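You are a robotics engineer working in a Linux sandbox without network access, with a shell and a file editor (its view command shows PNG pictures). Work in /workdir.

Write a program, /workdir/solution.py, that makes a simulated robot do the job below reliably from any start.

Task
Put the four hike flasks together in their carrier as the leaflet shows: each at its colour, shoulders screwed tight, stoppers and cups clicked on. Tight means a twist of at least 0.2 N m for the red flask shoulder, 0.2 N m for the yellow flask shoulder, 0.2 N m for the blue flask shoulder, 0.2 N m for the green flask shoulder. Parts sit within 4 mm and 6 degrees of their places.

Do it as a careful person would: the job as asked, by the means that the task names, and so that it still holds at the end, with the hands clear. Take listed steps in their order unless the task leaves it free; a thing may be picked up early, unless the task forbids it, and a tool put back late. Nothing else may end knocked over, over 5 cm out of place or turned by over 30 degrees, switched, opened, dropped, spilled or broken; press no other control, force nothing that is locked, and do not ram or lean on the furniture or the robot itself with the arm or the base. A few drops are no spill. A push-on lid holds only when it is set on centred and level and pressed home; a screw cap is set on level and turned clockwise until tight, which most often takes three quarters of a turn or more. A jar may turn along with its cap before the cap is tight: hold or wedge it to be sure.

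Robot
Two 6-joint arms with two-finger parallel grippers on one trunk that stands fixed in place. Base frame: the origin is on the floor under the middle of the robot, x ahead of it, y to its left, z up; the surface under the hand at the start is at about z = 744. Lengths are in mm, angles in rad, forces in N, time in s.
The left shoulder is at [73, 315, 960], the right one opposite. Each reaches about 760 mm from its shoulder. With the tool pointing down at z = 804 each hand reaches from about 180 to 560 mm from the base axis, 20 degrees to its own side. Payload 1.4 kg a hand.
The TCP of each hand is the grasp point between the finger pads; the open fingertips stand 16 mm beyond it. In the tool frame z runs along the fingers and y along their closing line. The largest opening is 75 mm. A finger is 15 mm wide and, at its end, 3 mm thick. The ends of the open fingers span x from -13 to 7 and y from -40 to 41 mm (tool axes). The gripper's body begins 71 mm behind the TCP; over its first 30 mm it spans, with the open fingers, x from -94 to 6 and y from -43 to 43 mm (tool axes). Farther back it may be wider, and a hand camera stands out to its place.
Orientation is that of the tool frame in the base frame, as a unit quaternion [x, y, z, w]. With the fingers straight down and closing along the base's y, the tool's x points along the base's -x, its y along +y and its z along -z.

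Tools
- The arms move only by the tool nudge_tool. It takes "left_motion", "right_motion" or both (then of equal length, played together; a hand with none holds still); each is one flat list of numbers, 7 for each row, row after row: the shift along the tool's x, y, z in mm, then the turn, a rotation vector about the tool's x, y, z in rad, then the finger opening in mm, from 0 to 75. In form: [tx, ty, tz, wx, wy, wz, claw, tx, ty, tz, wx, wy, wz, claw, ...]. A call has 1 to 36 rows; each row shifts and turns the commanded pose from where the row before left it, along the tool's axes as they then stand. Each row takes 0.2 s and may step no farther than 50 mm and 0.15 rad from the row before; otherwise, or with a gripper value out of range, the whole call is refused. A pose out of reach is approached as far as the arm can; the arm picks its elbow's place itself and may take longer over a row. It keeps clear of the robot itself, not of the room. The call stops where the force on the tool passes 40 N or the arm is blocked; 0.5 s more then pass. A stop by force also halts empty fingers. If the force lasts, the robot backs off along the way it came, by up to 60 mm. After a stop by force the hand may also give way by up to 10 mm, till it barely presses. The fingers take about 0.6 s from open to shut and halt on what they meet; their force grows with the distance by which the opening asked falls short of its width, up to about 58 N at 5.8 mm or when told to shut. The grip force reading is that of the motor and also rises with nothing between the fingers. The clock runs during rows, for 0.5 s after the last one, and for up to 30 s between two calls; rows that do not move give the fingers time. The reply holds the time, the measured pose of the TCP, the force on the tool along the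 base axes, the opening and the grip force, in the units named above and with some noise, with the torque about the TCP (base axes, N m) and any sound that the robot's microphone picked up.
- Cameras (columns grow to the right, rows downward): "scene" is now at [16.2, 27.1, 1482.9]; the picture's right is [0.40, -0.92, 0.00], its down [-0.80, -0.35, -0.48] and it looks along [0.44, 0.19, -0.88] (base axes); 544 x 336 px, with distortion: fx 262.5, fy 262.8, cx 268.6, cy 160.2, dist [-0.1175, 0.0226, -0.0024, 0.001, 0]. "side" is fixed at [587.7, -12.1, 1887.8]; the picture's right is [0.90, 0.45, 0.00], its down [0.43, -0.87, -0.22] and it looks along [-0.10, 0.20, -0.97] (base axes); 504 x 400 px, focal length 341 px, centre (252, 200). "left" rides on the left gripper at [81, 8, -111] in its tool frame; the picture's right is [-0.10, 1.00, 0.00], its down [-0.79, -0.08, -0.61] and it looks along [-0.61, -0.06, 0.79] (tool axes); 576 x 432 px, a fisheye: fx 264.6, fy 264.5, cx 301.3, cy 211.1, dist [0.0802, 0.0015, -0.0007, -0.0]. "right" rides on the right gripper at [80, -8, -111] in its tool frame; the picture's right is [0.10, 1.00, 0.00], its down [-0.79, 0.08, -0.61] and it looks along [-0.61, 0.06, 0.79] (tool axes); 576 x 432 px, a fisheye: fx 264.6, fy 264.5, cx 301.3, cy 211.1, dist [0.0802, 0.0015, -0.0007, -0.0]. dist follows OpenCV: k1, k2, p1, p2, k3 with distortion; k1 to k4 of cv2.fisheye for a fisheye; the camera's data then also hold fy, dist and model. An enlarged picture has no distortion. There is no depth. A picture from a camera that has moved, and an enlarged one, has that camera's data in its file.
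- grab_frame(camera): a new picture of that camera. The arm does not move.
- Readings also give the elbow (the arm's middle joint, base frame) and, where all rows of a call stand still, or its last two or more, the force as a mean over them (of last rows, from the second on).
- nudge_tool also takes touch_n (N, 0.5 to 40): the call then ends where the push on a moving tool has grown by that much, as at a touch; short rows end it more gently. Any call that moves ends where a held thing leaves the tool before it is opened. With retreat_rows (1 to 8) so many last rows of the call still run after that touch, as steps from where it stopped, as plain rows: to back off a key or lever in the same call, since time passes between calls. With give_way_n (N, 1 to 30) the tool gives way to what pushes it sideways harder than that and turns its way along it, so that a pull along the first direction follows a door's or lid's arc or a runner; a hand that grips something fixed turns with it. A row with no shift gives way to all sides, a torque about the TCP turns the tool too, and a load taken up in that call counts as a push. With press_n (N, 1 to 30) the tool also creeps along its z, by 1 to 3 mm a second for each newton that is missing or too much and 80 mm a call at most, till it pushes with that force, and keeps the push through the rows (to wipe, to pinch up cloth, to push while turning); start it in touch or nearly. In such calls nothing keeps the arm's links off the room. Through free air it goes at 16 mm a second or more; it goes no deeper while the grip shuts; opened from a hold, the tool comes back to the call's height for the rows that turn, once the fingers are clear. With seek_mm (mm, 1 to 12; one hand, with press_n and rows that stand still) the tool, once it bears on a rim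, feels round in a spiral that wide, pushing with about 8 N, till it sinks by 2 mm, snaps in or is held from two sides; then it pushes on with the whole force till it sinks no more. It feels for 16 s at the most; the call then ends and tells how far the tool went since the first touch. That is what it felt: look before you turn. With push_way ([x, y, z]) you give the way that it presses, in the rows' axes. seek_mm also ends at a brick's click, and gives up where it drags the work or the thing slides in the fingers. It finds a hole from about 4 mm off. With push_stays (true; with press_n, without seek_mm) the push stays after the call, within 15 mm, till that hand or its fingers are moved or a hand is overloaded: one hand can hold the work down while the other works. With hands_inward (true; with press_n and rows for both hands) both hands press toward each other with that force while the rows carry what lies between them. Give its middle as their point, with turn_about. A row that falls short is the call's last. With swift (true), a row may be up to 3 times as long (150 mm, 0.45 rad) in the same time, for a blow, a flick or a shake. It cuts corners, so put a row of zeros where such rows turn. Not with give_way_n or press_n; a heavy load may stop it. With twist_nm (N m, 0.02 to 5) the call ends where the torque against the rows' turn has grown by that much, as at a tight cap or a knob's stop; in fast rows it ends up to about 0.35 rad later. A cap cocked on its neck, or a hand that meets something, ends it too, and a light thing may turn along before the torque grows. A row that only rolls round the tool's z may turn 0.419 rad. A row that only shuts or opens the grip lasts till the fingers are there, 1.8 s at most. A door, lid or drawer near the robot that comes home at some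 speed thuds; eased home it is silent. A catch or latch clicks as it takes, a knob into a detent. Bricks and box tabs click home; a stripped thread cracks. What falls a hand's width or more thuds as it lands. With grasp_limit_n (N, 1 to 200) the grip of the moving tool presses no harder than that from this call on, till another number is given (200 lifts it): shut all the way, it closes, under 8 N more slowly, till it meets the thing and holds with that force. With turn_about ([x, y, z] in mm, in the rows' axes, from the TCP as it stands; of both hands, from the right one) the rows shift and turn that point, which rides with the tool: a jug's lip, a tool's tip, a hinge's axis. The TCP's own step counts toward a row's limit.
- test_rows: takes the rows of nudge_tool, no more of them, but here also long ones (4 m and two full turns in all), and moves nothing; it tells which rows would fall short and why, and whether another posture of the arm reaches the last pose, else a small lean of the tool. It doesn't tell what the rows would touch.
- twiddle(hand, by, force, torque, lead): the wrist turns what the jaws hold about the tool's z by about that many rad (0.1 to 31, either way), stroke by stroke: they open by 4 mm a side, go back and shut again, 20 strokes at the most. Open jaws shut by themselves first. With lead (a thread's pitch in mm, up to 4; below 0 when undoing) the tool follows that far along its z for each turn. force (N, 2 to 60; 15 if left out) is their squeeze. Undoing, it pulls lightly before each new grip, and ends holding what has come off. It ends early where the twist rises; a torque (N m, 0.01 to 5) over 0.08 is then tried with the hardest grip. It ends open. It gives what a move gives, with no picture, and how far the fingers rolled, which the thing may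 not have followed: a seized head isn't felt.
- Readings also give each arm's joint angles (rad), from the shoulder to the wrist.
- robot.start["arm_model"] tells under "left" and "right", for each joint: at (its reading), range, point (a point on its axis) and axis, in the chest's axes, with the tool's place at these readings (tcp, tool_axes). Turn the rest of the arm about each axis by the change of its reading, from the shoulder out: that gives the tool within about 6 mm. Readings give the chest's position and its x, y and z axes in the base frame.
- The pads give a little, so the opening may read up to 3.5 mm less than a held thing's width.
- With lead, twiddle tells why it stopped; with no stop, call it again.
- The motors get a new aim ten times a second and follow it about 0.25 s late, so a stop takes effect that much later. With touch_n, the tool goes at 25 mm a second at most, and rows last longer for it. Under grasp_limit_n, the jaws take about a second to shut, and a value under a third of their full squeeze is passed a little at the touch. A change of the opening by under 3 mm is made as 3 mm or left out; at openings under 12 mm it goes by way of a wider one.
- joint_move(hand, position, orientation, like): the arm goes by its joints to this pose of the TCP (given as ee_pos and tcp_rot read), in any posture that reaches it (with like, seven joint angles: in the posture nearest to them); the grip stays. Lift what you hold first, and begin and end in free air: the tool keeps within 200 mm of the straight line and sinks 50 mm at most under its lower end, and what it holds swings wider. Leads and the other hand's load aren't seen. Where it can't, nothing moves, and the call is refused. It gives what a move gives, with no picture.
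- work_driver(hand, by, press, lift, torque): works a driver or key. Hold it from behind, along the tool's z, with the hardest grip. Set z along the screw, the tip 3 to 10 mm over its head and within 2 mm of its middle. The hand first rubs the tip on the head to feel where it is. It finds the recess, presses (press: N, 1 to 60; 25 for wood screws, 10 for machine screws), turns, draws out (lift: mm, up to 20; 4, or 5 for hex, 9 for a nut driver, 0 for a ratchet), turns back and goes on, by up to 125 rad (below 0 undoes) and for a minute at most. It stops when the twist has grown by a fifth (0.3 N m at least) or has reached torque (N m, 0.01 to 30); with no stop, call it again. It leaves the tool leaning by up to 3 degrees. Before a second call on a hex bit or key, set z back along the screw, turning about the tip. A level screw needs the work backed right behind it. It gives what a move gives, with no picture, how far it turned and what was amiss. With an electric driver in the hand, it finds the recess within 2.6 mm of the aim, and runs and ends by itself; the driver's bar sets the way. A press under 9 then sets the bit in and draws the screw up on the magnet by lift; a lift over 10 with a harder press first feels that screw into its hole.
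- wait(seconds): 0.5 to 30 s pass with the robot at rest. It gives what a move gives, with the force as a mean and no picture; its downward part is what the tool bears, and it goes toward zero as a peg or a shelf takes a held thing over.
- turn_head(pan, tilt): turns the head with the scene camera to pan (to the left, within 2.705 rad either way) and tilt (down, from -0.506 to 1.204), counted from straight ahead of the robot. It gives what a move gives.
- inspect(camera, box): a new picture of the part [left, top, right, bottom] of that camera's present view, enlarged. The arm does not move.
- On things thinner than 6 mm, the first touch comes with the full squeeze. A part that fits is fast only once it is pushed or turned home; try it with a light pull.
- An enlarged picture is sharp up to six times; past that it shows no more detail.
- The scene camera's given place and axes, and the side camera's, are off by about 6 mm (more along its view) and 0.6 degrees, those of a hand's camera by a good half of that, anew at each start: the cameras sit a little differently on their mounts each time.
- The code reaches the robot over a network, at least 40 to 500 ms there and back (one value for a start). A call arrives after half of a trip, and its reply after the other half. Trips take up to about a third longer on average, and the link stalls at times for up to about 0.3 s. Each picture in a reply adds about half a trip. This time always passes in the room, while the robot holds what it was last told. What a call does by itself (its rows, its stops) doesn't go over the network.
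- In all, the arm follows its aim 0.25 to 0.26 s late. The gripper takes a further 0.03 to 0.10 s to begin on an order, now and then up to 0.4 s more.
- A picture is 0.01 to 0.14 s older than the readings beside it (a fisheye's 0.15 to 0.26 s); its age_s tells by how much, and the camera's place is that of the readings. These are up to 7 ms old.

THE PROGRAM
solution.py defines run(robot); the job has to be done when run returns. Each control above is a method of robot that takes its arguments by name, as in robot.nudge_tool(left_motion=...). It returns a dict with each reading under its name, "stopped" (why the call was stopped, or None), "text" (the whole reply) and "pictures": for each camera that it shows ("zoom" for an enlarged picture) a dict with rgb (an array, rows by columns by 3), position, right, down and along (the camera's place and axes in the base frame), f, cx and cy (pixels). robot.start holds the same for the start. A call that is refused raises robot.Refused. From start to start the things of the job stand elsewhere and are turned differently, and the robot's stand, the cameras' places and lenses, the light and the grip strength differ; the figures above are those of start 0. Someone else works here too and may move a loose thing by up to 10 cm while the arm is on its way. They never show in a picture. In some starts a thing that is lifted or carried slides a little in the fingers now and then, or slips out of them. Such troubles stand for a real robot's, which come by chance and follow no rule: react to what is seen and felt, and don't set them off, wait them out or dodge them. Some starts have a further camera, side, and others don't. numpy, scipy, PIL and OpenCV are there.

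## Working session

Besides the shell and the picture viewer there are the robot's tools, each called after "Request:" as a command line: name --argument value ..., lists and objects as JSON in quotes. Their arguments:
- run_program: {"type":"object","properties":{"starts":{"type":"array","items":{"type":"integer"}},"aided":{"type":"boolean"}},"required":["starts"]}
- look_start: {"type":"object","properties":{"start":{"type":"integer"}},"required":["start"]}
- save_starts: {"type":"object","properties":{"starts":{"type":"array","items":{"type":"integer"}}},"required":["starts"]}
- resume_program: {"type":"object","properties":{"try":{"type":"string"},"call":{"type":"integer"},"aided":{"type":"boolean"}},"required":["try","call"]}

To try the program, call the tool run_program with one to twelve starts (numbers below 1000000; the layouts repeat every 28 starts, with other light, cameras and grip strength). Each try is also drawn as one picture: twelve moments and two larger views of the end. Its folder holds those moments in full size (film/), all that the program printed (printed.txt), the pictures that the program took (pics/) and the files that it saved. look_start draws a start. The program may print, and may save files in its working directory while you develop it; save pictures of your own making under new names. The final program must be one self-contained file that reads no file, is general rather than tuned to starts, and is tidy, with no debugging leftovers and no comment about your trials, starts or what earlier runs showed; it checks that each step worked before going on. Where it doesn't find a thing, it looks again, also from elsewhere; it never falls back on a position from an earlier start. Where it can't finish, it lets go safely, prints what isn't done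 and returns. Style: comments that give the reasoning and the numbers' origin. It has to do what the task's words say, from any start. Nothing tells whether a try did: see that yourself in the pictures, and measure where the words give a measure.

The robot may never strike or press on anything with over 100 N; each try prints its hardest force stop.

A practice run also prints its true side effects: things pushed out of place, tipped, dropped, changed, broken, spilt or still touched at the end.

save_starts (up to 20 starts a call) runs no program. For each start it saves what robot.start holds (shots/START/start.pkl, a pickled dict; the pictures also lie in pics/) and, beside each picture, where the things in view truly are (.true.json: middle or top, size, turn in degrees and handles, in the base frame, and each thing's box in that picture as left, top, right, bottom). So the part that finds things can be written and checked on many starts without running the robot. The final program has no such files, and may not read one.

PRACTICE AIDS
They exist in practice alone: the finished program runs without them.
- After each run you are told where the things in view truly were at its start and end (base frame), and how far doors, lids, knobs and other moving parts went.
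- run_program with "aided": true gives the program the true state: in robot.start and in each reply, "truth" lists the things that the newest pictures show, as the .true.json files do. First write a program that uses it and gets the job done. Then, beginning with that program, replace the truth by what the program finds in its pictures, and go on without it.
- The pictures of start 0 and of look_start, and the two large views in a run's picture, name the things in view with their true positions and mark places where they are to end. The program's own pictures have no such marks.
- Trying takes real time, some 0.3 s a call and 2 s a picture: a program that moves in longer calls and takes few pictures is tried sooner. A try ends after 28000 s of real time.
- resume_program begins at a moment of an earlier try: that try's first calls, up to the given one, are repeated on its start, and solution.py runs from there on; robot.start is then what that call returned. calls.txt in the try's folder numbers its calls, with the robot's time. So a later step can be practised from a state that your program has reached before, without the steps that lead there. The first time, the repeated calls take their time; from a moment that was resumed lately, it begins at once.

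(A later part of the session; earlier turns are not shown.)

```bash
cd /workdir; cat src/d_world.py src/e_arm.py
```

```text
# ---------------------------------------------------------------------------- what is where

# Standard deviations of a pose: three shifts and three turns in its parent's axes.
FIXED = np.zeros(6)
HEAD_MOUNT = np.array([6, 6, 10, 0.012, 0.012, 0.012])      # as the robot's data sheet says
HAND_MOUNT = np.array([4, 4, 4, 0.008, 0.008, 0.008])
BETWEEN_VIEWS = np.array([1.5, 1.5, 1, 0.005, 0.005, 0.01])  # how far two kept views disagree
RESTING = np.array([12, 12, 1, 0, 0, 0.2])                  # a fallen part, on the table,
LEANING = np.array([15, 15, 15, 0.2, 0.2, 0.15])            # against other things
IN_MOUTH = np.array([3, 3, 8, 0.1, 0.1, 0])                 # or in a flask
# How far each joint truly is from its reading: by an offset that stays all through a job,
# and by a play that changes with posture and load. Measured with the hand cameras.
JOINT_OFFSETS = np.array([0.012, 0.012, 0.035, 0.035, 0.03, 0.035])
JOINT_PLAY = np.array([0.002, 0.002, 0.003, 0.004, 0.004, 0.005])


class Body:
    """Something with a pose on a parent body. Six entries of the filter's state correct it."""

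    def __init__(self, world, entries=6):
        self.world, self.entries = world, world.new_entries(entries)
        self.parent, self.local, self.pivot = None, np.eye(4), np.zeros(3)

    def attach(self, parent, pose, doubt, middle=np.zeros(3)):
        """Put the body at this pose of the base frame, to ride on the parent from now on."""
        self.parent = parent
        self.local = inverse(parent.pose()) @ pose if parent else pose
        self.pivot = carry(self.local, middle)
        self.world.reset(self.entries, doubt)

    def rides_on(self, other):
        return self is other or bool(self.parent) and self.parent.rides_on(other)

    def doubt(self, more):
        self.world.covariance[self.entries, self.entries] += np.square(more)

    def pose(self):
        own = twist(self.world.state[self.entries], self.pivot) @ self.local
        return self.parent.pose() @ own if self.parent else own

    def columns(self, pivot):
        """How the body shifts and turns with each entry of the state."""
        columns = np.zeros((6, len(self.world.state)))
        above = np.eye(4)
        if self.parent:
            columns, above = self.parent.columns(pivot), self.parent.pose()
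        centre = carry(above, self.pivot + self.world.state[self.entries[:3]])
        columns[:3, self.entries[:3]] = above[:3, :3]
        columns[:, self.entries[3:]] = twist_columns(above[:3, :3].T, centre, pivot)
        return columns


class Thing(Body):
    """A part, the carrier or the leaflet. It has no parent while its place is unknown."""

    def __init__(self, world, kind, colour=None):
        super().__init__(world)
        self.kind, self.colour, self.shape = kind, colour, SHAPES[kind]

    def __str__(self):
        return f"{self.colour} {self.kind}" if self.colour in COLOURS else self.kind

    def put(self, parent, pose, doubt):
        self.attach(parent, pose, doubt, self.shape.middle)

    def loosen(self, shift):
        """The thing may have slid and turned on its support by about this much."""
        self.doubt(np.array([1, 1, 0, 0, 0, 1 / self.shape.reach]) * shift)

    def middle(self):
        return carry(self.pose(), self.shape.middle)

    def spine(self, pose):
        """Points along a part's axis, were it at this pose."""
        return carry(pose, np.outer(np.linspace(10, self.shape.height - 10, 5), UP))

    def distance(self, points):
        return self.shape.distance(carry(inverse(self.pose()), points))


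class Hand(Body):
    """Where a tool truly is: at the joint readings plus each joint's offset and play, and
    shifted as a whole."""

    def __init__(self, world, side):
        super().__init__(world, 15)
        self.side, self.camera = side, Body(world)
        self.q, self.width = np.zeros(6), 75.0
        self.snags = []  # the poses at which something has gone wrong
        self.gripper = Thing(world, "gripper")
        self.gripper.put(self, self.pose(), FIXED)
        # In the middle of the work space the readings are right but for some millimetres,
        # so there the shift makes up for what the offsets do.
        root = np.diag([*JOINT_OFFSETS, *JOINT_PLAY, 5, 5, 5])
        middle = np.array([0, 0.3, 1.6, 1.2, 0, 0])
        root[12:, :6] = -jacobian(side, middle, forward(side, middle)[0][:3, 3])[:3] * JOINT_OFFSETS
        world.covariance[np.ix_(self.entries, self.entries)] = root @ root.T

    def read(self, q, width):
        """Take new readings. The farther the arm has gone, the less is left of its old play."""
        keep = np.exp(-abs(q - self.q).sum() / 0.3)
        play, covariance = self.entries[6:12], self.world.covariance
        self.world.state[play] *= keep
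        covariance[play] *= keep
        covariance[:, play] *= keep
        covariance[play, play] += (1 - keep ** 2) * JOINT_PLAY ** 2
        self.q, self.width = q, width

    def error(self):
        return self.world.state[self.entries[:12]].reshape(2, 6).sum(axis=0)

    def shift(self):
        return self.world.state[self.entries[12:]]

    def pose(self):
        return self.pose_at(self.q)

    def pose_at(self, q):
        return shifted(forward(self.side, q + self.error())[0], self.shift())

    def joints_for(self, pose):
        """The readings at which the tool is truly at this pose, and their room to the limits."""
        q, room = backward(self.side, shifted(pose, -self.shift()))
        q = q - self.error()
        return q, min(room, (q - JOINT_MIN).min(), (JOINT_MAX - q).min())

    def columns(self, pivot):
        columns = np.zeros((6, len(self.world.state)))
        joints = jacobian(self.side, self.q + self.error(), pivot - self.shift())
        columns[:, self.entries] = np.hstack([joints, joints, np.eye(6, 3)])
        return columns

    def solids(self):
        pose = self.pose()
        fingers = [(shape, pose @ frame(place=(0, sign * self.width / 2, 0)))
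                   for sign, shape in FINGERS.items()]
        return fingers + [(self.gripper.shape, pose)]


class View:
    """A picture that is kept, as a camera that stays where it was, with the hands as they were."""

    def __init__(self, picture, camera):
        self.picture = Picture(picture.data, picture.cast)  # without its maps, which are bulky
        self.eye = camera.pose()
        self.hands = [solid for hand in camera.world.hands.values() for solid in hand.solids()]

    def pose(self):
        return self.eye

    def columns(self, pivot):
        return 0

    def solids(self):
        return self.hands


class World:
    """A Kalman filter over the poses of all things and the errors of arms and cameras."""

    def __init__(self):
        self.state, self.covariance = np.zeros(0), np.zeros((0, 0))
        self.random = np.random.default_rng(0)
        self.table, self.head = Body(self), Body(self)
        self.table.attach(None, frame(place=742 * UP), [0, 0, 8, 0, 0, 0])
        self.hands = {side: Hand(self, side) for side in ARM_BASE}
        self.carrier, self.leaflet = Thing(self, "carrier"), Thing(self, "leaflet")
        self.parts = [Thing(self, kind, "grey" if kind in ("liner", "stopper") else colour)
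                      for kind in ("case", "liner", "shoulder", "stopper", "cup")
                      for colour in COLOURS]

    def new_entries(self, count):
        self.state = np.pad(self.state, (0, count))
        self.covariance = np.pad(self.covariance, (0, count))
        return np.arange(len(self.state) - count, len(self.state))

    def reset(self, entries, doubt):
        self.state[entries] = self.covariance[entries] = self.covariance[:, entries] = 0
        self.covariance[entries, entries] = np.square(doubt)

    def known(self):
        return [thing for thing in (self.carrier, self.leaflet, *self.parts) if thing.parent]

    def blockers(self, camera, but):
        """All that may stand in the camera's way, as shapes with their poses."""
        found = [(thing.shape, thing.pose()) for thing in self.known() if thing is not but]
        for hand in [camera] if isinstance(camera, View) else self.hands.values():
            found += hand.solids() if but.kind != "gripper" else []
        return found + [(PLATE, np.eye(4))]

    def match(self, picture, camera, thing, roam=True):
        return Match(picture, camera, thing, self.blockers(camera, thing), roam)

    def room(self, points, but=None):
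        """How far each point is from the nearest known thing."""
        distances = [thing.distance(points) for thing in self.known() if not thing.rides_on(but)]
        return np.min(distances + [np.full(points.shape[:-1], np.inf)], axis=0)

    def scan(self, picture, camera, thing, stances, cells):
        """Poses on the table at which the picture looks most like the thing, best first.

        The outline is worked out once for each cell of the table and slid about in it."""
        blockers, eye, shape = self.blockers(camera, thing), camera.pose(), thing.shape
        places = np.c_[cells, np.full(len(cells), self.table.pose()[2, 3])]
        found = []
        for place, seen in zip(places, carry(inverse(eye), places + shape.middle)):
            if seen[2] < 30 or not picture.inside(picture.pixels(seen), -20):
                continue
            count = int(np.clip(CELL * picture.f / np.linalg.norm(seen) / 2.5, 8, 40))
            slides = ((np.arange(count) + 0.5) / count - 0.5) * CELL
            motions = np.array(box(slides, slides, *[[0]] * 4))
            for stance in stances:
                outline = Outline(picture, eye, shape, shifted(stance, place), blockers, 7)
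                if outline.share < 0.4:
                    continue
                colour = outline.colour_scores(motions, thing.colour)
                likely, colour = motions[colour > 0.35], colour[colour > 0.35]
                if len(likely):
                    scores = outline.edge_scores(likely, 2) * np.minimum(colour / 0.8, 1)
                    found.append((scores.max() * outline.share ** 0.3,
                                  shifted(outline.pose, likely[scores.argmax(), :3])))
        return [pose for score, pose in sorted(found, key=lambda f: -f[0])[:60] if score > 0.2]

    def search(self, picture, camera, things, stances, cells):
        """Find these like things in the picture, among the cells of the table."""
        poses = self.scan(picture, camera, things[0], stances, cells)
        for thing in things:
            def trial(pose):
                thing.put(self.table, pose, [50, 50, 0, 0, 0, 0.3])
                return self.match(picture, camera, thing, roam=False)
            free = [pose for pose in poses if self.room(carry(pose, thing.shape.middle), thing) > 9]
            match = trial(max(free[:8], key=lambda pose: trial(pose).rank)) if free else None
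            if match and match.good:
                match.accept()
            else:
                thing.parent = None

    def fit_views(self, part, views):
        """Fit the part to one view after the other. Gives how much they speak for it."""
        evidence = 0
        for view in views:
            part.doubt(BETWEEN_VIEWS)
            match = self.match(view.picture, view, part)
            evidence += match.evidence
            if match.good:
                match.accept()
            elif evidence < -0.1:
                break
        return evidence

    def has_room(self, part):
        """Whether the part stays out of the table, the leaflet and the other parts."""
        pose = part.pose()
        return pose[2, 3] - part.shape.extent(-pose[2, :3]) > self.table.pose()[2, 3] - 8 and all(
            other.distance(part.spine(pose)).min() > part.shape.radius / 2
            for other in self.known() if other not in (part, self.carrier))

    def judge(self, part, guesses, views, least):
        """Put the part by the one of these guesses (pose and doubt) that the views bear out best,
        if with at least this evidence. That a part leans on something is less likely than that
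        it rests on the table, and such a fit has more freedom, so it counts less."""
        state, covariance, most = self.state, self.covariance, least
        best = state, covariance, None, part.local, part.pivot
        for pose, doubt in guesses:
            self.state, self.covariance = state.copy(), covariance.copy()
            part.put(self.table, pose, doubt)
            evidence = self.fit_views(part, views) * (0.8 if doubt is LEANING else 1)
            if evidence > most and (doubt is IN_MOUTH or self.has_room(part)):
                most = evidence
                best = self.state, self.covariance, self.table, part.local, part.pivot
        self.state, self.covariance, part.parent, part.local, part.pivot = best


CELL = 50.0
ALL_CELLS = np.array(box(np.arange(150, 901, CELL), np.arange(-450, 901, CELL)))
WORK_MIDDLE = np.array([525.0, 225.0])


def cells_around(place, radius):
    """The cells that cover the work area within this radius of a place."""
    return ALL_CELLS[np.linalg.norm(ALL_CELLS - place[:2], axis=1) < radius + CELL * 0.7]


class Match:
    """A thing's outline fitted to a picture: an iterated update of the filter, which takes
    effect only when it is accepted. With roam, the thing may be anywhere within its doubt."""

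    def __init__(self, picture, camera, thing, blockers, roam):
        self.picture, self.camera, self.thing, self.blockers = picture, camera, thing, blockers
        self.world, self.roam = thing.world, roam
        self.before = self.state = self.world.state
        self.flaw = np.zeros(6)  # the part of the thing's motion that is put down to errors
        self.score = self.rank = self.evidence = 0.0
        self.good = False
        self.visible = self.redraw()
        plain = self.outline.share > 0.7 and self.outline.scale * thing.shape.width > 9
        if self.visible and (not roam or self.capture()):
            self.fit()
        self.gone = plain and self.score < 0.3  # it should be in plain sight, and is not
        self.world.state = self.before

    def relative(self, thing, pivot):
        return thing.columns(pivot) - self.camera.columns(pivot)

    def redraw(self):
        """Draw the outline at the present guess. False if too little of it is in sight."""
        self.world.state, thing = self.state, self.thing
        pose = twist(self.flaw, thing.middle()) @ thing.pose()
        outline = Outline(self.picture, self.camera.pose(), thing.shape, pose, self.blockers)
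        # Blur and lens shift an edge by some 0.4 px, the shapes are off by some 0.15 mm.
        # That also errs the thing's size, and so its distance, and its turn.
        error = np.hypot(0.4 / outline.scale, 0.15)
        depth = np.r_[outline.pivot - outline.eye, 0, 0, 0] * error / thing.shape.width
        turn = 2 * error / thing.shape.reach
        self.noise = np.diag([error ** 2] * 3 + [turn ** 2] * 3) + np.outer(depth, depth)
        columns = self.relative(thing, outline.pivot)
        self.outline, self.gain = outline, self.world.covariance @ columns.T
        self.spread = columns @ self.gain + self.noise
        self.moved = columns @ (self.state - self.before) + self.flaw
        return len(outline.pixels) >= (12 if outline.share > 0.25 else 50)

    def move_to(self, motion):
        weights = np.linalg.solve(self.spread, motion)
        self.state, self.flaw = self.before + self.gain @ weights, self.noise @ weights
        return self.redraw()

    def capture(self):
        """Get near the right edges: try many likely poses, then more around the best ones."""
        values, vectors = np.linalg.eigh(self.spread - self.noise)
        root = vectors * np.sqrt(np.maximum(values, 0))
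        blur = np.sqrt(np.mean(np.sum((self.outline.motion @ root) ** 2, axis=(1, 2))) / 2)
        width, best, random = 1.5, np.zeros((1, 6)), self.world.random
        while blur * width > 0.7:
            tries = best[random.integers(len(best), size=3000)]
            tries = np.vstack([best, tries + width * random.normal(size=tries.shape)])
            motions, slack = tries @ root.T - self.moved, 5 if blur * width > 15 else 2
            scores = (self.outline.edge_scores(motions, slack)
                      + 0.3 * self.outline.colour_scores(motions, self.thing.colour))
            if self.thing is self.world.carrier and blur * width > 6 * self.outline.scale:
                scores += 3 * self.company_scores(motions, slack)
            best = tries[np.argsort(0.002 * (tries ** 2).sum(axis=1) - scores)[:20]]
            if not self.move_to(root @ best[0]):
                return False
            width /= 2.5
        return True

    def company_scores(self, motions, slack):
        """While the camera's own pose is in doubt, all other things in view help to find it."""
        scores = [np.zeros(len(motions))]
        for other in self.world.known():
            outline = Outline(self.picture, self.camera.pose(), other.shape, other.pose(), (), 8)
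            if outline.share > 0.5:
                along = self.relative(other, outline.pivot) @ self.gain @ np.linalg.inv(self.spread)
                scores.append(outline.edge_scores(motions @ along.T, slack))
        return np.mean(scores, axis=0)

    def fit(self):
        """Draw each outline point to the likeliest edge across it, in ever narrower bands."""
        for reach in (4, 3, 2, 2):
            outline = self.outline
            grain = max(1.0, 0.35 * outline.scale)  # in a close view, 0.35 mm count as a pixel
            offsets, strengths = self.picture.edges_across(outline.pixels, outline.normals,
                                                           int(reach * grain) + 2)
            rows = np.einsum("pd,pdk->pk", outline.normals, outline.motion)
            step, each = np.zeros(6), np.arange(len(rows))
            for narrow in (0.6, 0.5, 0.4):
                miss = offsets - (rows @ step)[:, None]
                likely = strengths ** 2 * np.exp(-0.5 * (miss / (narrow * reach * grain)) ** 2)
                chosen = each, likely.argmax(axis=1)
                trust = likely[chosen] / (likely[chosen] + 0.08)
                # Neighbouring points share their errors, so they count as 60 at the most.
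                weighted = rows.T * trust * min(1, 60 / len(rows)) / (0.2 * reach * grain) ** 2
                self.information = weighted @ rows
                pull = weighted @ offsets[chosen] + self.information @ self.moved
                step = self.spread @ self.blend() @ pull - self.moved
            if not self.move_to(self.moved + step):
                return
        support = np.mean((abs(miss[chosen]) < 1.2 * grain) & (trust > 0.2))
        tint = self.outline.colour_scores(np.zeros((1, 6)), self.thing.colour)[0]
        self.surprise = np.sqrt(self.moved @ np.linalg.solve(self.spread, self.moved))
        # A thing that is only followed need not prove its colours, as the hand may shade it.
        self.score = support * min(tint / 0.7 + 0.35 * self.roam, 1)
        self.rank = support * tint * self.outline.share ** 0.5  # to choose between places
        self.evidence = (support * min(tint / 0.7, 1) - 0.5) * self.outline.length
        self.good = self.score > 0.5 and self.surprise < 6

    def blend(self):
        return np.linalg.inv(np.eye(6) + self.information @ self.spread)

    def accept(self):
        less = self.gain @ self.blend() @ self.information @ self.gain.T
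        self.world.state = self.state
        self.world.covariance = self.world.covariance - (less + less.T) / 2


# ---------------------------------------------------------------------------- moving an arm

# Measured on the arms: each joint is a spring toward its aim, and dry friction leaves it short
# of that aim by an angle that hardly depends on anything but the way it came.
STIFFNESS = np.array([80, 80, 80, 10, 10, 10]) * 1e3   # N mm per rad
FRICTION = np.array([5.3, 17, 19, 18, 11.5, 11.3]) * 1e-3
SHAKE = FRICTION * (1, 1, -1, 1, 1, 1)  # with these signs all joints slide, but the TCP hardly moves
ROW_SHIFT, ROW_TURN, ROWS_PER_CALL = 47.0, 0.14, 36     # just within what nudge_tool takes
OPEN = 75.0
PAD = np.array([-1.0, 0.0, 9.0])  # where parts are held: at any tilt the fingers end 8 mm lower


class Mishap(Exception):
    """A step did not work out. It can be tried again after a new look."""


def step_between(pose, goal):
    """The shift and turn from one pose to another, in the axes of the first."""
    step = inverse(pose) @ goal
    return np.r_[step[:3, 3], rotation_vector(step[:3, :3])]


def in_rows(step):
    return max(np.linalg.norm(step[:3]) / ROW_SHIFT, np.linalg.norm(step[3:]) / ROW_TURN)


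class Arm:
    """Steers one arm by its joints, making up for their friction and softness."""

    def __init__(self, rig, hand):
        self.rig, self.hand, self.side = rig, hand, hand.side
        self.aim, self.opening, self.parked = None, OPEN, False
        self.sag = np.zeros(6)  # how far the joints hang from their aim, friction apart

    def stuck(self, reason):
        self.aim, self.sag = None, np.zeros(6)
        return Mishap(f"the {self.side} arm {reason}")

    def anchor(self):
        """Rows count from the robot's aim, which it does not tell: so give it a known one."""
        self.aim = np.clip(self.hand.q + self.sag, JOINT_MIN, JOINT_MAX)
        pose = forward(self.side, self.aim)[0]
        self.rig.call("joint_move", hand=self.side, position=pose[:3, 3].tolist(),
                      orientation=Rotation.from_matrix(pose[:3, :3]).as_quat().tolist())

    def play(self, aims, **options):
        """Send the joints through these aims, a row for each unless that is too far."""
        if self.aim is None:
            self.anchor()
        rows, waiting = [], list(np.clip(aims, JOINT_MIN, JOINT_MAX))
        while waiting:
            step = step_between(forward(self.side, self.aim)[0], forward(self.side, waiting[0])[0])
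            if in_rows(step) > 1:
                waiting.insert(0, self.aim + (waiting[0] - self.aim) / np.ceil(in_rows(step)))
            else:
                rows.append([*step, self.opening])
                self.aim = waiting.pop(0)
        for first in range(0, len(rows), ROWS_PER_CALL):
            options[self.side + "_motion"] = np.ravel(rows[first:first + ROWS_PER_CALL]).tolist()
            reply = self.rig.call("nudge_tool", **options)
            if reply["stopped"]:
                raise self.stuck(reply["stopped"])
            if "would meet" in reply["text"]:
                raise self.stuck("would meet the robot")

    def timed(self, path, speed):
        """Rows along a path of joint angles, easing in and out. Speed is a share of the most."""
        poses = [forward(self.side, q)[0] for q in path]
        run = np.cumsum([0] + [in_rows(step_between(*pair)) + 1e-9
                               for pair in zip(poses, poses[1:])])
        count = int(run[-1] * np.pi / 2 / speed) + 2
        at = run[-1] * (1 - np.cos(np.linspace(0, np.pi, count + 1))) / 2
        return np.array([np.interp(at, run, angles) for angles in np.transpose(path)]).T

    def joints_for(self, pose):
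        q, room = self.hand.joints_for(pose)
        if room < -0.03:
            raise Mishap(f"the {self.side} arm does not reach {pose[:3, 3].round()}")
        return q

    def lead(self, q, force):
        """How far the aim must lead the joints for the pads to push straight down."""
        truly = q + self.hand.error()
        pads = carry(forward(self.side, truly)[0], PAD)
        return self.sag - force * jacobian(self.side, truly, pads)[2] / STIFFNESS

    def follow(self, path, speed=0.9, force=0):
        """Move along the path, aiming ahead of each joint by its friction."""
        rows = self.timed([self.hand.q, *path], speed)
        ways = np.clip(np.diff(rows, axis=0) / 2e-4, -1, 1)
        aims = [q + self.lead(q, force) + way * FRICTION for q, way in zip(rows[1:], ways)]
        self.play(aims if force else aims + aims[-1:] * 2)

    def line(self, goal, speed=0.3):
        start = self.hand.pose()
        step = step_between(start, goal)
        self.follow([self.joints_for(start @ frame(rotation(part[3:]), part[:3]))
                     for part in np.linspace(step / 6, step, 6)], speed)

    def shake(self, goal, rows=0, strength=1.9):
        """Shift the aim to the goal in so many rows while shaking the joints loose. The shaking
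        then dies away, which leaves them where springs and load balance, as if without friction."""
        start = self.hand.q + self.sag if self.aim is None else self.aim
        aims = [*np.linspace(start, goal, rows + 1)[1:], *[goal] * 12]
        sizes = [strength] * rows + list(np.linspace(strength, 0.6, 12))
        self.play([aim + size * SHAKE * (-1) ** ((i - rows) // 2 % 2)
                   for i, (aim, size) in enumerate(zip(aims, sizes))] + [goal] * 2)

    def settle(self, pose, sideways, height):
        """Come to rest at the pose, within these tolerances if that can be done."""
        q = self.joints_for(pose)
        for share in (0.9, 0.7, 0.5, 0.5, 0.5, 0.5):
            self.shake(q + self.sag)
            self.sag = np.clip(self.sag + share * (q - self.hand.q), -2 * FRICTION, 2 * FRICTION)
            if self.is_at(pose, sideways, height):
                return
        if not self.is_at(pose, sideways + 2.5, height + 2.5):
            raise self.stuck(f"does not get to {pose[:3, 3].round()}")

    def is_at(self, pose, sideways, height):
        miss = pose[:3, 3] - self.hand.pose()[:3, 3]
        return np.linalg.norm(miss[:2]) < sideways and abs(miss[2]) < height

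    def push(self, force, strength=1.0):
        """Push straight down from where the hand is."""
        self.shake(self.hand.q + self.lead(self.hand.q, force), 2, strength)

    def relax(self):
        """Take all push and twist off, so that the hand does not jump when it lets go."""
        rest = self.hand.q + self.sag
        self.play(np.linspace(rest if self.aim is None else self.aim, rest, 4)[[1, 2, 3, 3]])

    def fingers(self, opening):
        self.opening = opening
        self.play([self.hand.q + self.sag if self.aim is None else self.aim] * 4)

    def back_out(self):
        """Open a little and draw straight up; by plain rows if the arm cannot be steered here."""
        self.opening = min(self.hand.width + 20, OPEN) if self.opening == 0 else self.opening
        try:
            self.fingers(self.opening)
            self.line(shifted(self.hand.pose(), 40 * UP))
        except Mishap:
            rows = [[*rise * self.hand.pose()[2, :3], 0, 0, 0, self.opening]
                    for rise in [0] * 4 + [8] * 5]
            self.aim = None
            self.rig.call("nudge_tool", **{self.side + "_motion": np.ravel(rows).tolist()})


class Rig:
    """The robot, with the world kept up to date on all that it reads."""

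    def __init__(self, robot):
        self.robot, self.world, self.heard = robot, World(), ""
        self.arms = [Arm(self, self.world.hands[side]) for side in ("right", "left")]
        self.take(robot.start)

    def take(self, reply):
        self.reply = reply
        for side, hand in self.world.hands.items():
            turn = Rotation.from_quat(reply[side + "_tcp_rot"]).as_matrix()
            # The pose is read more finely than the joint angles, so they are taken from it.
            hand.read(backward(side, frame(turn, reply[side + "_ee_pos"]))[0],
                      reply[side + "_width"])

    def call(self, control, **arguments):
        try:
            reply = getattr(self.robot, control)(**arguments)
        except self.robot.Refused as refusal:
            for arm in self.arms:
                arm.aim = None
            raise Mishap(f"the robot refused {control}: {refusal}") from refusal
        self.heard += "".join(line for line in reply["text"].splitlines() if "heard" in line)
        if "left_ee_pos" in reply:
            self.take(reply)
        return reply

    def go(self, arm, goal):
        path = Room(arm.hand, max(arm.opening, arm.hand.width)).route(arm.hand.q, goal)
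        arm.aim, arm.parked = None, False  # over many rows the aim drifts, so anchor it anew
        arm.follow(path)
        if not arm.is_at(arm.hand.pose_at(goal), 20, 30):
            raise arm.stuck("fell short of its goal")

    def park(self, arm):
        if not arm.parked:
            self.go(arm, PARKED[arm.side])
            arm.parked = True

    def travel(self, arm, pose):
        """Bring a hand to a pose in free air. The other arm makes way first."""
        for other in self.arms:
            if other is not arm:
                self.park(other)
        self.go(arm, arm.joints_for(pose))
```

```bash
cd /workdir; cat src/f_plan.py src/g_sight.py
```

```text
# ---------------------------------------------------------------------------- planning

# The leaflet's steps. The pads hold a part at the height grip, give or take the leeway; a fallen
# one may also be taken at the spare heights. Its foot meets the flask at the height mouth, comes
# to rest at rest and ends at seat, all counted from the floor of the well. At about this tilt
# the hand sees both the part and its seat.
Step = namedtuple("Step", "grip leeway spare mouth rest seat tilt")
STEPS = {
    "case": Step(98, 6, (25, 62), 33, 0, 0, 0.5),
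    "liner": Step(137, 3, (25, 65, 105), 125.5, 5, 5, 0.5),
    "shoulder": Step(14.5, 2, (7,), 151, 119, 113, 0.3),
    "stopper": Step(27.5, 2, (17, 22), 154, 139, 137, 0.4),
    "cup": Step(30, 5, (14,), 169, 132, 130, 0.4),
}
HOVER = 10.0     # a part is lined up this far over the mouth,
ARRIVE = 35.0    # after it was carried to this height over it
HEADINGS = np.radians(np.arange(-180, 180, 10))
SPINS = np.array([frame(about(2, heading)) for heading in HEADINGS])
HOPELESS = 30.0  # the cost from which a move is not tried


def opening_for(part):
    return min(2 * part.shape.radius + 24, OPEN)


def grip_at(height, tilt):
    """The tool's pose in the axes of the part that it holds."""
    return tool_pose(height * UP, 0, tilt) @ frame(place=-PAD)


def pinched(tool, place):
    """The point of a part's axis that is between the pads, in the part's axes."""
    return carry(inverse(place) @ tool, PAD) * UP


def holding(place, grip, like):
    """The tool's pose for this grip on a round part at this place, heading like another pose."""
    heading = bearing(place[:3, :3].T @ like[:3, 1]) - bearing(grip[:3, 1])
    return place @ frame(about(2, heading)) @ grip


def stance(shape, heading, lean):
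    """A round shape's pose on the table, with its middle over the origin."""
    turn = about(2, heading) @ about(1, lean)
    return frame(turn, [*(-turn @ shape.middle)[:2], shape.extent(-turn[2])])


def stances(shape, leans):
    """Upright, upside down, and lying at these leans toward every second heading."""
    return [stance(shape, *way) for way in [(0, 0), (0, np.pi), *box(HEADINGS[::2], leans)]]


def stands(place):
    return place[2, 2] > 0.97


def backed_off(tool, shape, place):
    """The tool drawn off the part, as nearly upward as its pads can slide, and a little back."""
    way = unit(UP - tool[2, 1] * tool[:3, 1])
    clear = (place[:3, 3] - carry(tool, PAD)) @ way + shape.extent(way @ place[:3, :3]) + 30
    return shifted(tool, (clear + 25 * tool[:3, 2] @ way) * way - 25 * tool[:3, 2])


def hand_balls(opening):
    """Balls (x, y, z, radius) in tool axes that cover fingers, body, motor and camera."""
    balls = [(x, sign * (opening + thick) / 2, z, thick / 2) for sign in (-1, 1)
             for z, back, thick in ((14, -7, 4), (4, -15, 5.5), (-10, -24, 6.5), (-24, -38, 11),
                                    (-40, -64, 18), (-56, -93, 24))
             for x in np.linspace(back + thick / 2, 7 - thick / 2, 3 - back // 40)]
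    balls += box((-78, -44, -10), (-28, 0, 28), [-84], [19])
    return np.array(balls + [(-44, 0, -115, 31), (-44, 0, -145, 31), (15, 0, -120, 16),
                             (48, 0, -124, 16), (83, 0, -120, 23)])


class Room:
    """What an arm has to keep clear of, as things stand now."""

    def __init__(self, hand, opening, but=()):
        world, self.hand, self.balls = hand.world, hand, hand_balls(opening)
        self.tips = np.array(box((-7, 7), (-opening / 2 - 3, opening / 2 + 3), [16]))
        self.floor, self.solids = world.table.pose()[2, 3], []
        for thing in world.known():
            if thing in but:
                continue
            if thing.parent is hand:
                skin = np.vstack([circle(thing.shape.radius, z, np.arange(0, 6.2, 0.63))[0]
                                  for z in np.linspace(0, thing.shape.height, 5)])
                skin = carry(inverse(hand.pose()) @ thing.pose(), skin)
                self.balls = np.vstack([self.balls, np.pad(skin, ((0, 0), (0, 1)))])
            else:
                self.solids.append((thing.shape, inverse(thing.pose())))
        self.radii = np.r_[self.balls[:, 3], 36, 42, 45, 42, 42]

    def gaps(self, postures):
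        """For each posture, the arm's distance from each solid, the table and the plate."""
        centres = []
        for q in postures:
            tool, axes, (*_, elbow, fourth, wrist, _) = forward(self.hand.side,
                                                                q + self.hand.error())
            centres.append(np.vstack([carry(tool, self.balls[:, :3]), wrist, wrist - 63 * axes[4],
                                      np.linspace(fourth, elbow, 5)[:3]]))
        centres = np.array(centres) + self.hand.shift()
        gaps = [shape.distance(carry(back, centres)) for shape, back in self.solids]
        # Fingertips may come close to the table, as the soft arm makes a touch harmless.
        gaps.append(centres[..., 2] - self.floor + 6 * (self.radii < 4))
        # The robot keeps off its plate by its readings, which are up to 15 mm off at the camera.
        gaps.append(PLATE.distance(centres) - 15)
        return np.min(gaps - self.radii, axis=2).T

    def lift(self, tool):
        """How far a hand that leans has to be raised for its lower finger to clear the table."""
        return max(self.floor + 1 - carry(tool, self.tips)[:, 2].min(), 0)

    def costs(self, shape, place, grip, rise):
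        """How bad each heading is for taking or leaving a part at a place, by way of this rise:
        for being near things, the joints' limits or a snag, and for a twisted or leaning hand."""
        costs, postures = np.full(len(HEADINGS), np.inf), []
        for i, tool in enumerate(place @ SPINS @ grip):
            if tool[2, 2] > 0 or abs(tool[2, 1]) > 0.8 or self.lift(tool) > 7:
                continue
            tool = shifted(tool, self.lift(tool) * UP)
            q, room = self.hand.joints_for(tool)
            if room > 0:
                others, rooms = zip(self.hand.joints_for(shifted(tool, rise * UP)),
                                    self.hand.joints_for(backed_off(tool, shape, place)))
                if min(rooms) > 0:
                    costs[i] = (0.12 / (min(room, *rooms) + 0.02) + q[4] ** 2 + 0.15 * q[5] ** 2
                                + 12 * tool[2, 1] ** 2)
                    costs[i] += 3 * sum(in_rows(step_between(tool, snag)) < 2
                                        for snag in self.hand.snags)
                    postures += [q, *others]
        if postures:
            gaps = self.gaps(postures).reshape(len(postures) // 3, 3, -1).min(axis=1)
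            costs[costs < np.inf] += nearness(gaps)
        return np.where(costs < HOPELESS, costs, np.inf)

    def route(self, start, goal):
        """A short and clear path of joint angles: up and in, across, out and down."""
        def corners(q):
            pose, plane = self.hand.pose_at(q), about(2, q[0])
            return np.clip([self.hand.joints_for(shifted(pose, plane @ (-back, 0, up)))[0]
                            for up in (0, 50, 110, 190) for back in (0, 70, 160)],
                           JOINT_MIN + 0.03, JOINT_MAX - 0.03)

        def length(a, b):
            return np.linalg.norm((a - b) * (1, 1, 0.8, 0.5, 0.4, 0.3))

        def leg(a, b):
            return np.linspace(a, b, int(length(a, b) / 0.05) + 2)

        def ends(q):
            return [(c, length(q, c), self.gaps(leg(q, c)).min(axis=0)) for c in corners(q)]

        def cost(way, gaps):
            return 0.8 * way + nearness(gaps - 10)  # a moving arm strays by some 10 mm

        choices = [(a, b, out + length(a, b) + down, np.minimum(first, last))
                   for (a, out, first), (b, down, last) in box(ends(start), ends(goal))]
        best, path = np.inf, None
        for a, b, way, gaps in sorted(choices, key=lambda choice: cost(*choice[2:])):
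            if cost(way, gaps) > best - 0.05:
                break
            total = cost(way, np.minimum(gaps, self.gaps(leg(a, b)).min(axis=0)))
            if total < best:
                best, path = total, [*leg(start, a), *leg(a, b), *leg(b, goal)]
        if best > cost(0, self.gaps([start, goal]).min(axis=0)) + HOPELESS:
            raise Mishap(f"the {self.hand.side} arm has no clear way")
        return path


def nearness(gaps):
    """A cost for gaps under 50 mm: 1 for one of 10 mm, and hopeless at a touch."""
    return np.linalg.norm(12 / np.clip(gaps, 0.3, 50) - 12 / 50 + np.maximum(-gaps, 0), axis=-1)


def fastens(part, grip):
    """A hand that is tilted by over 55 degrees can set a shoulder on, but hardly swing round it."""
    return part.kind != "shoulder" or grip[2, 2] < -0.57


def best_stroke(costs):
    """The cost and the two end headings of the best span for screwing stroke by stroke."""
    spans = [(costs[i:j + 1].max() + 2.5 / (HEADINGS[j] - HEADINGS[i]), HEADINGS[j], HEADINGS[i])
             for i in range(len(costs)) for j in range(i + 2, min(i + 14, len(costs)))]
    return min(spans)


# The arm takes the part with this grip and about this pose of the tool, and brings it to the
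# place: its seat, or else a spot on the table from which it can be taken better.
Move = namedtuple("Move", "cost arm part grip tool place final", defaults=[None] * 6)


class Planner:
    """Chooses arm, grip and way for a part. The same tilt of the hand has to do at both ends of
    a move, but as all parts are round, the headings are free."""

    def __init__(self, arms, part, flask):
        self.arms, self.part, self.flask, self.step = arms, part, flask, STEPS[part.kind]
        self.goals = [(flask.place(self.step.seat), 0)]  # places, with the cost from there on
        self.in_mouth, self.known_costs = flask.has_in_mouth(part), {}

    def leaving(self, arm, grip, place, final):
        """The cost of leaving the part at the place, and the tool's pose for it."""
        room = Room(arm.hand, opening_for(self.part), [self.part, *self.flask.parts * final])
        costs = room.costs(self.part.shape, place, grip,
                           ARRIVE + final * (self.step.mouth - self.step.seat))
        cost, heading = costs.min(), HEADINGS[costs.argmin()]
        if final and not fastens(self.part, grip):
            cost += np.inf if self.in_mouth else 9  # about what it costs to take it anew
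        elif final and self.part.kind == "shoulder":
            cost, *ends = best_stroke(costs)
            heading = np.mean(ends)
        cost += final * 15 * (np.arctan2(grip[0, 2], -grip[2, 2]) - self.step.tilt) ** 2
        return cost, place @ frame(about(2, heading)) @ grip

    def takings(self, place):
        """The ways to take the part from this place, best first, as moves without a goal."""
        step, shape, moves = self.step, self.part.shape, []
        grips = (box([step.grip], np.arange(0.1, 1.45, 0.1)) if stands(place)
                 else box([step.grip, *step.spare], np.arange(-3.1, 3.15, 0.15)))
        for arm in self.arms:
            room = Room(arm.hand, opening_for(self.part),
                        [self.part] + (self.flask.parts if self.in_mouth else []))
            for height, tilt in grips:
                grip = grip_at(height, tilt)
                if min(shape.distance(carry(grip, room.balls[:, :3])) - room.balls[:, 3]) > 4:
                    costs = room.costs(shape, place, grip, ARRIVE)
                    tool = place @ SPINS[costs.argmin()] @ grip
                    cost = costs.min() + 3 * (np.arccos(-tool[2, 2]) - step.tilt) ** 2
                    moves.append(Move(cost, arm, self.part, grip, tool, final=height == step.grip))
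        return sorted([move for move in moves if move.cost < np.inf], key=lambda move: move.cost)

    def best_move(self, takings):
        """The best of these takings, each with the best of the goals."""
        best = Move(np.inf)
        for (i, (place, onward)), move in box(enumerate(self.goals), takings):
            if move.cost + onward < best.cost and (move.final or i):
                key = i, move.arm, move.grip.tobytes()
                if key not in self.known_costs:
                    self.known_costs[key] = self.leaving(move.arm, move.grip, place, i == 0)[0]
                cost = move.cost + self.known_costs[key] + onward
                if cost < best.cost:
                    best = move._replace(cost=cost, place=place, final=i == 0)
        return best

    def next_move(self, standing=(), lying=()):
        """The best first move. If the seat is hard to get to at once, the part may first stand at
        one of these places, and before that lie at one. Each stop costs 3 in itself."""
        takings = self.takings(self.part.pose())
        best = self.best_move(takings)
        for places, least in ((standing, 6), (lying, 14)):
            if takings and best.cost > takings[0].cost + least:
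                self.goals += [(place, self.best_move(self.takings(place)).cost + 3)
                               for place in places]
                best = self.best_move(takings)
        return best


# ---------------------------------------------------------------------------- looking

# Postures in which the arms are high, and out of the head's view and of each other's way.
PARKED = {"left": np.array([1.9, 0.15, 1.45, 1.0, 0, 0]),
          "right": np.array([-0.6, 0, 1.6, 1.2, 0, 0])}
# Poses (place, heading, tilt) from which the hand cameras overlook the table. All joints differ
# among them, which tells the joints' errors apart.
LOOKOUTS = {
    "right": [((400, -50, 1020), 1.2, 0.6), ((300, 50, 990), 0.1, 0.45),
              ((350, -20, 980), 0.9, 0.2), ((520, -110, 980), 0.9, 0.5),
              ((330, -250, 1000), 0.2, 0.6)],
    "left": [((330, 400, 990), -0.5, 0.45), ((330, 60, 1000), 0.3, 0.5),
             ((360, 250, 980), 0, 0.15), ((400, 300, 1040), 0.1, 0.7),
             ((490, 500, 975), -0.4, 0.5), ((280, 560, 990), 0.7, 0.4)],
}
HEAD_PANS = (0.35, -0.15, 0.8)  # from the first, the head sees all that the arms can reach


def shows(matches, thing):
    """Whether the thing, or one that rides on it, is seen in its place."""
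    return any(match.good and other.rides_on(thing) for other, match in matches.items())


class Sight:
    """Keeps the world in step with what the cameras see."""

    def __init__(self, rig):
        self.rig, self.world = rig, rig.world
        self.calibrated = set()  # the cameras whose pose has been found
        self.doubted = set()     # the things that a hand did not find in their place

    def picture(self, camera, part=None):
        reply = (self.rig.call("inspect", camera=camera, box=[int(edge) for edge in part])
                 if part is not None else self.rig.call("grab_frame", camera=camera))
        return next(iter(reply["pictures"].values()))

    def review(self, picture, camera):
        """Fit all known things to the picture, those first that tell most about the camera."""
        world, matches = self.world, {}
        eye = camera.pose()[:3, 3]
        for thing in sorted(world.known(), key=lambda thing: (
                thing is not world.carrier, thing is world.leaflet,
                np.linalg.norm(thing.middle() - eye) / thing.shape.reach)):
            matches[thing] = match = world.match(picture, camera, thing)
            if match.good:
                match.accept()
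                self.calibrated.add(camera)
            elif camera not in self.calibrated:
                break
        return matches

    def look(self, arm):
        """Look through a hand's camera. Gives the picture and each thing's match with it."""
        hand, picture = arm.hand, Picture(self.picture(arm.side))
        if not hand.camera.parent:
            mount = inverse(forward(arm.side, hand.q)[0]) @ picture.pose_read
            hand.camera.attach(hand, hand.pose() @ mount, HAND_MOUNT)
        for thing in self.world.known():
            if thing.parent in (self.world.table, self.world.carrier):
                thing.loosen(0.15)
        return picture, self.review(picture, hand.camera)

    def lookouts(self):
        """Look from each lookout in turn, and yield the arm, its picture and the matches."""
        for arm in self.rig.arms:
            for lookout in LOOKOUTS[arm.side]:
                self.rig.travel(arm, tool_pose(*lookout))
                picture, matches = self.look(arm)
                fingers = self.world.match(picture, arm.hand.camera, arm.hand.gripper)
                if fingers.good and arm.opening == OPEN:
                    fingers.accept()
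                if arm.hand.camera in self.calibrated:
                    yield arm, picture, matches

    def tour(self):
        """The views from all lookouts. The parts that they speak against are forgotten."""
        views, evidence = [], Counter()
        for arm, picture, matches in self.lookouts():
            views.append(View(picture, arm.hand.camera))
            evidence.update({thing: match.evidence for thing, match in matches.items()})
        for part in self.world.parts:
            if part.parent is self.world.table and evidence[part] < -0.2:
                part.parent = None
        return views

    def close_ups(self, place):
        """Views of a place from the lookouts, nearest first, enlarged three times."""
        views = []
        for arm, whole, _ in self.lookouts():
            seen, half = carry(inverse(arm.hand.camera.pose()), place), whole.size / 6
            if unit(seen)[2] > 0.65:  # farther aside, an enlargement is stretched too much
                centre = np.clip(whole.pixels(seen), half, whole.size - half)
                close = self.picture(arm.side, [*centre - half, *centre + half])
                views.append(View(Picture(close, whole.cast), arm.hand.camera))
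        return sorted(views, key=lambda view: np.linalg.norm(view.eye[:3, 3] - place))

    def overview(self, pan):
        """The head's view of the table, from 3 x 3 enlargements: a stopper is 10 px wide in one."""
        for arm in self.rig.arms:
            self.rig.park(arm)
        self.rig.call("turn_head", pan=pan, tilt=1.0)
        size = np.tile(self.rig.robot.start["pictures"]["scene"]["rgb"].shape[1::-1], 2)
        picture = Picture(stitch([
            self.picture("scene", np.clip((i, j, i + 1, j + 1) * size / 3 + (-2, -2, 2, 2), 0, size))
            for i, j in box(range(3), range(3))]))
        self.world.head.attach(None, picture.pose_read, HEAD_MOUNT)
        self.calibrated.add(self.world.head)
        while self.doubted:
            self.doubted.pop().parent = None
        for thing, match in self.review(picture, self.world.head).items():
            moved = match.visible and not match.good if thing is self.world.carrier else match.gone
            if moved and thing.parent is self.world.table:
                thing.parent = None
        return picture

    def search(self, picture, camera, things, cells):
        """Search the cells for these things, standing upright. The carrier may be turned any
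        way, and the leaflet faces the robot."""
        turns = {"carrier": np.arange(0, 2 * np.pi, 0.06), "leaflet": np.arange(-0.5, 0.5, 0.025)}
        for name, like in itertools.groupby(things, key=str):
            stances = [frame(about(2, turn)) for turn in turns.get(name, [0])]
            self.world.search(picture, camera, list(like), stances, cells)

    def lost(self):
        """The parts whose place is not known, the tall ones first, as they may hide others."""
        return sorted([part for part in self.world.parts if not part.parent],
                      key=lambda part: -part.shape.height)

    def search_landmarks(self, picture):
        """Search the head's view for the carrier and the leaflet, as far as they are lost."""
        world = self.world
        # The search takes long for a thing that may be turned, so begin in the likeliest area.
        for cells in (cells_around(WORK_MIDDLE, 200), ALL_CELLS):
            if not world.carrier.parent:
                self.search(picture, world.head, [world.carrier], cells)
        if world.carrier.parent and not world.leaflet.parent:
            behind = world.carrier.middle() + (200, 0, 0)
            self.search(picture, world.head, [world.leaflet], cells_around(behind, 150))

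    def candidates(self, part, view):
        """The poses, on the table or on the carrier, in which one view may show a fallen part."""
        world, poses = self.world, []
        for height, cells, count in ((0, ALL_CELLS, 16),
                                     (30, cells_around(world.carrier.middle(), 180), 24)):
            raised = [shifted(pose, height * UP) for pose in stances(part.shape, [np.pi / 2])]
            for pose in world.scan(view.picture, view, part, raised, cells):
                if len(poses) < count and not any(
                        np.allclose(carry(pose - other, part.shape.middle), 0, atol=15)
                        and abs(pose[:3, 2] @ other[:3, 2]) > 0.85 for other in poses):
                    poses.append(pose)
        return poses

    def examine(self, part, seats):
        """From afar, the ends of a part look alike, and so may other things. Close-ups decide."""
        pose, middle, shape = part.pose(), part.middle(), part.shape
        leaning = [twist(np.r_[along * shape.height * pose[:3, 2], turn * pose[:3, 0]], middle)
                   @ pose for along, turn in box((0, -0.17, 0.17), (0, np.pi))]
        resting = [shifted(way, [*middle[:2], self.world.table.pose()[2, 3]])
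                   for way in stances(shape, shape.leans)]
        part.parent = None
        views = self.close_ups(middle)
        self.world.judge(part, box(leaning, [LEANING]) + box(seats, [IN_MOUTH])
                         + box(resting, [RESTING]), views, 0.09 * len(views))

    def search_fallen(self, part, seats, fresh, views):
        """Search each fresh view for a lost part, and let all views judge what it offers."""
        refuted = []
        for view in fresh:
            guesses = box(self.candidates(part, view), [LEANING]) + box(seats, [IN_MOUTH])
            guesses = [(pose, doubt) for pose, doubt in guesses if not any(
                np.allclose(carry(pose, part.shape.middle), place, atol=25) for place in refuted)]
            self.world.judge(part, guesses, sorted(views, key=lambda other: other is not view), 0.27)
            if part.parent:
                refuted.append(part.middle())
                self.examine(part, seats)
            if part.parent:
                return

    def find_lost(self, seats, untouched=False):
        """Look for all things whose place is not known, from ever more views. Untouched parts
        stand upright. The function seats gives a part's poses in flasks that it may fall into."""
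        world, views = self.world, []
        for pan in HEAD_PANS:
            picture = self.overview(pan)
            self.search_landmarks(picture)
            if not world.carrier.parent:
                continue
            if self.lost():
                if untouched:
                    self.search(picture, world.head, self.lost(), ALL_CELLS)
                fresh = [View(picture, world.head)] + ([] if views else self.tour())
                views += fresh
                for part in self.lost():
                    self.search_fallen(part, seats(part), fresh, views)
            if not self.lost():
                return

    def confirm_carrier(self, arm):
        """Make sure that the carrier is where it should be. A hand that is tilted far out does
        not see what is below it; then it draws back to look, high over all things."""
        carrier, here, base = self.world.carrier, arm.hand.q, ARM_BASE[arm.side]
        if not shows(self.look(arm)[1], carrier):
            heading = bearing(carrier.middle() - base)
            self.rig.travel(arm, tool_pose(base + about(2, heading) @ (320, 0, 100), heading, 0.4))
            self.confirm(arm, carrier)
            self.rig.go(arm, here)

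    def confirm(self, arm, thing):
        """Make sure that the thing is where the hand is about to work on it."""
        world, before = self.world, thing.middle()
        thing.loosen(3)
        picture, matches = self.look(arm)
        # A part that lies among others is often half hidden. The fingers will tell, then.
        there = shows(matches, thing) or not (stands(thing.pose()) or matches[thing].gone)
        for other, match in matches.items():
            if other.parent is world.table and other is not world.leaflet and (
                    match.gone or (other is thing and not there)):
                # Someone may have moved it, by up to 100 mm. If it is not found, the arms
                # still keep clear of its old place.
                old = other.pose()
                self.search(picture, arm.hand.camera, [other], cells_around(other.middle(), 110))
                if not other.parent:
                    other.put(world.table, old, FIXED)
                    self.doubted.add(other)
                elif other is thing:
                    there = True
        if not there or np.linalg.norm(thing.middle() - before) > 12:
            raise Mishap(f"the {thing} is no longer where it was")
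```

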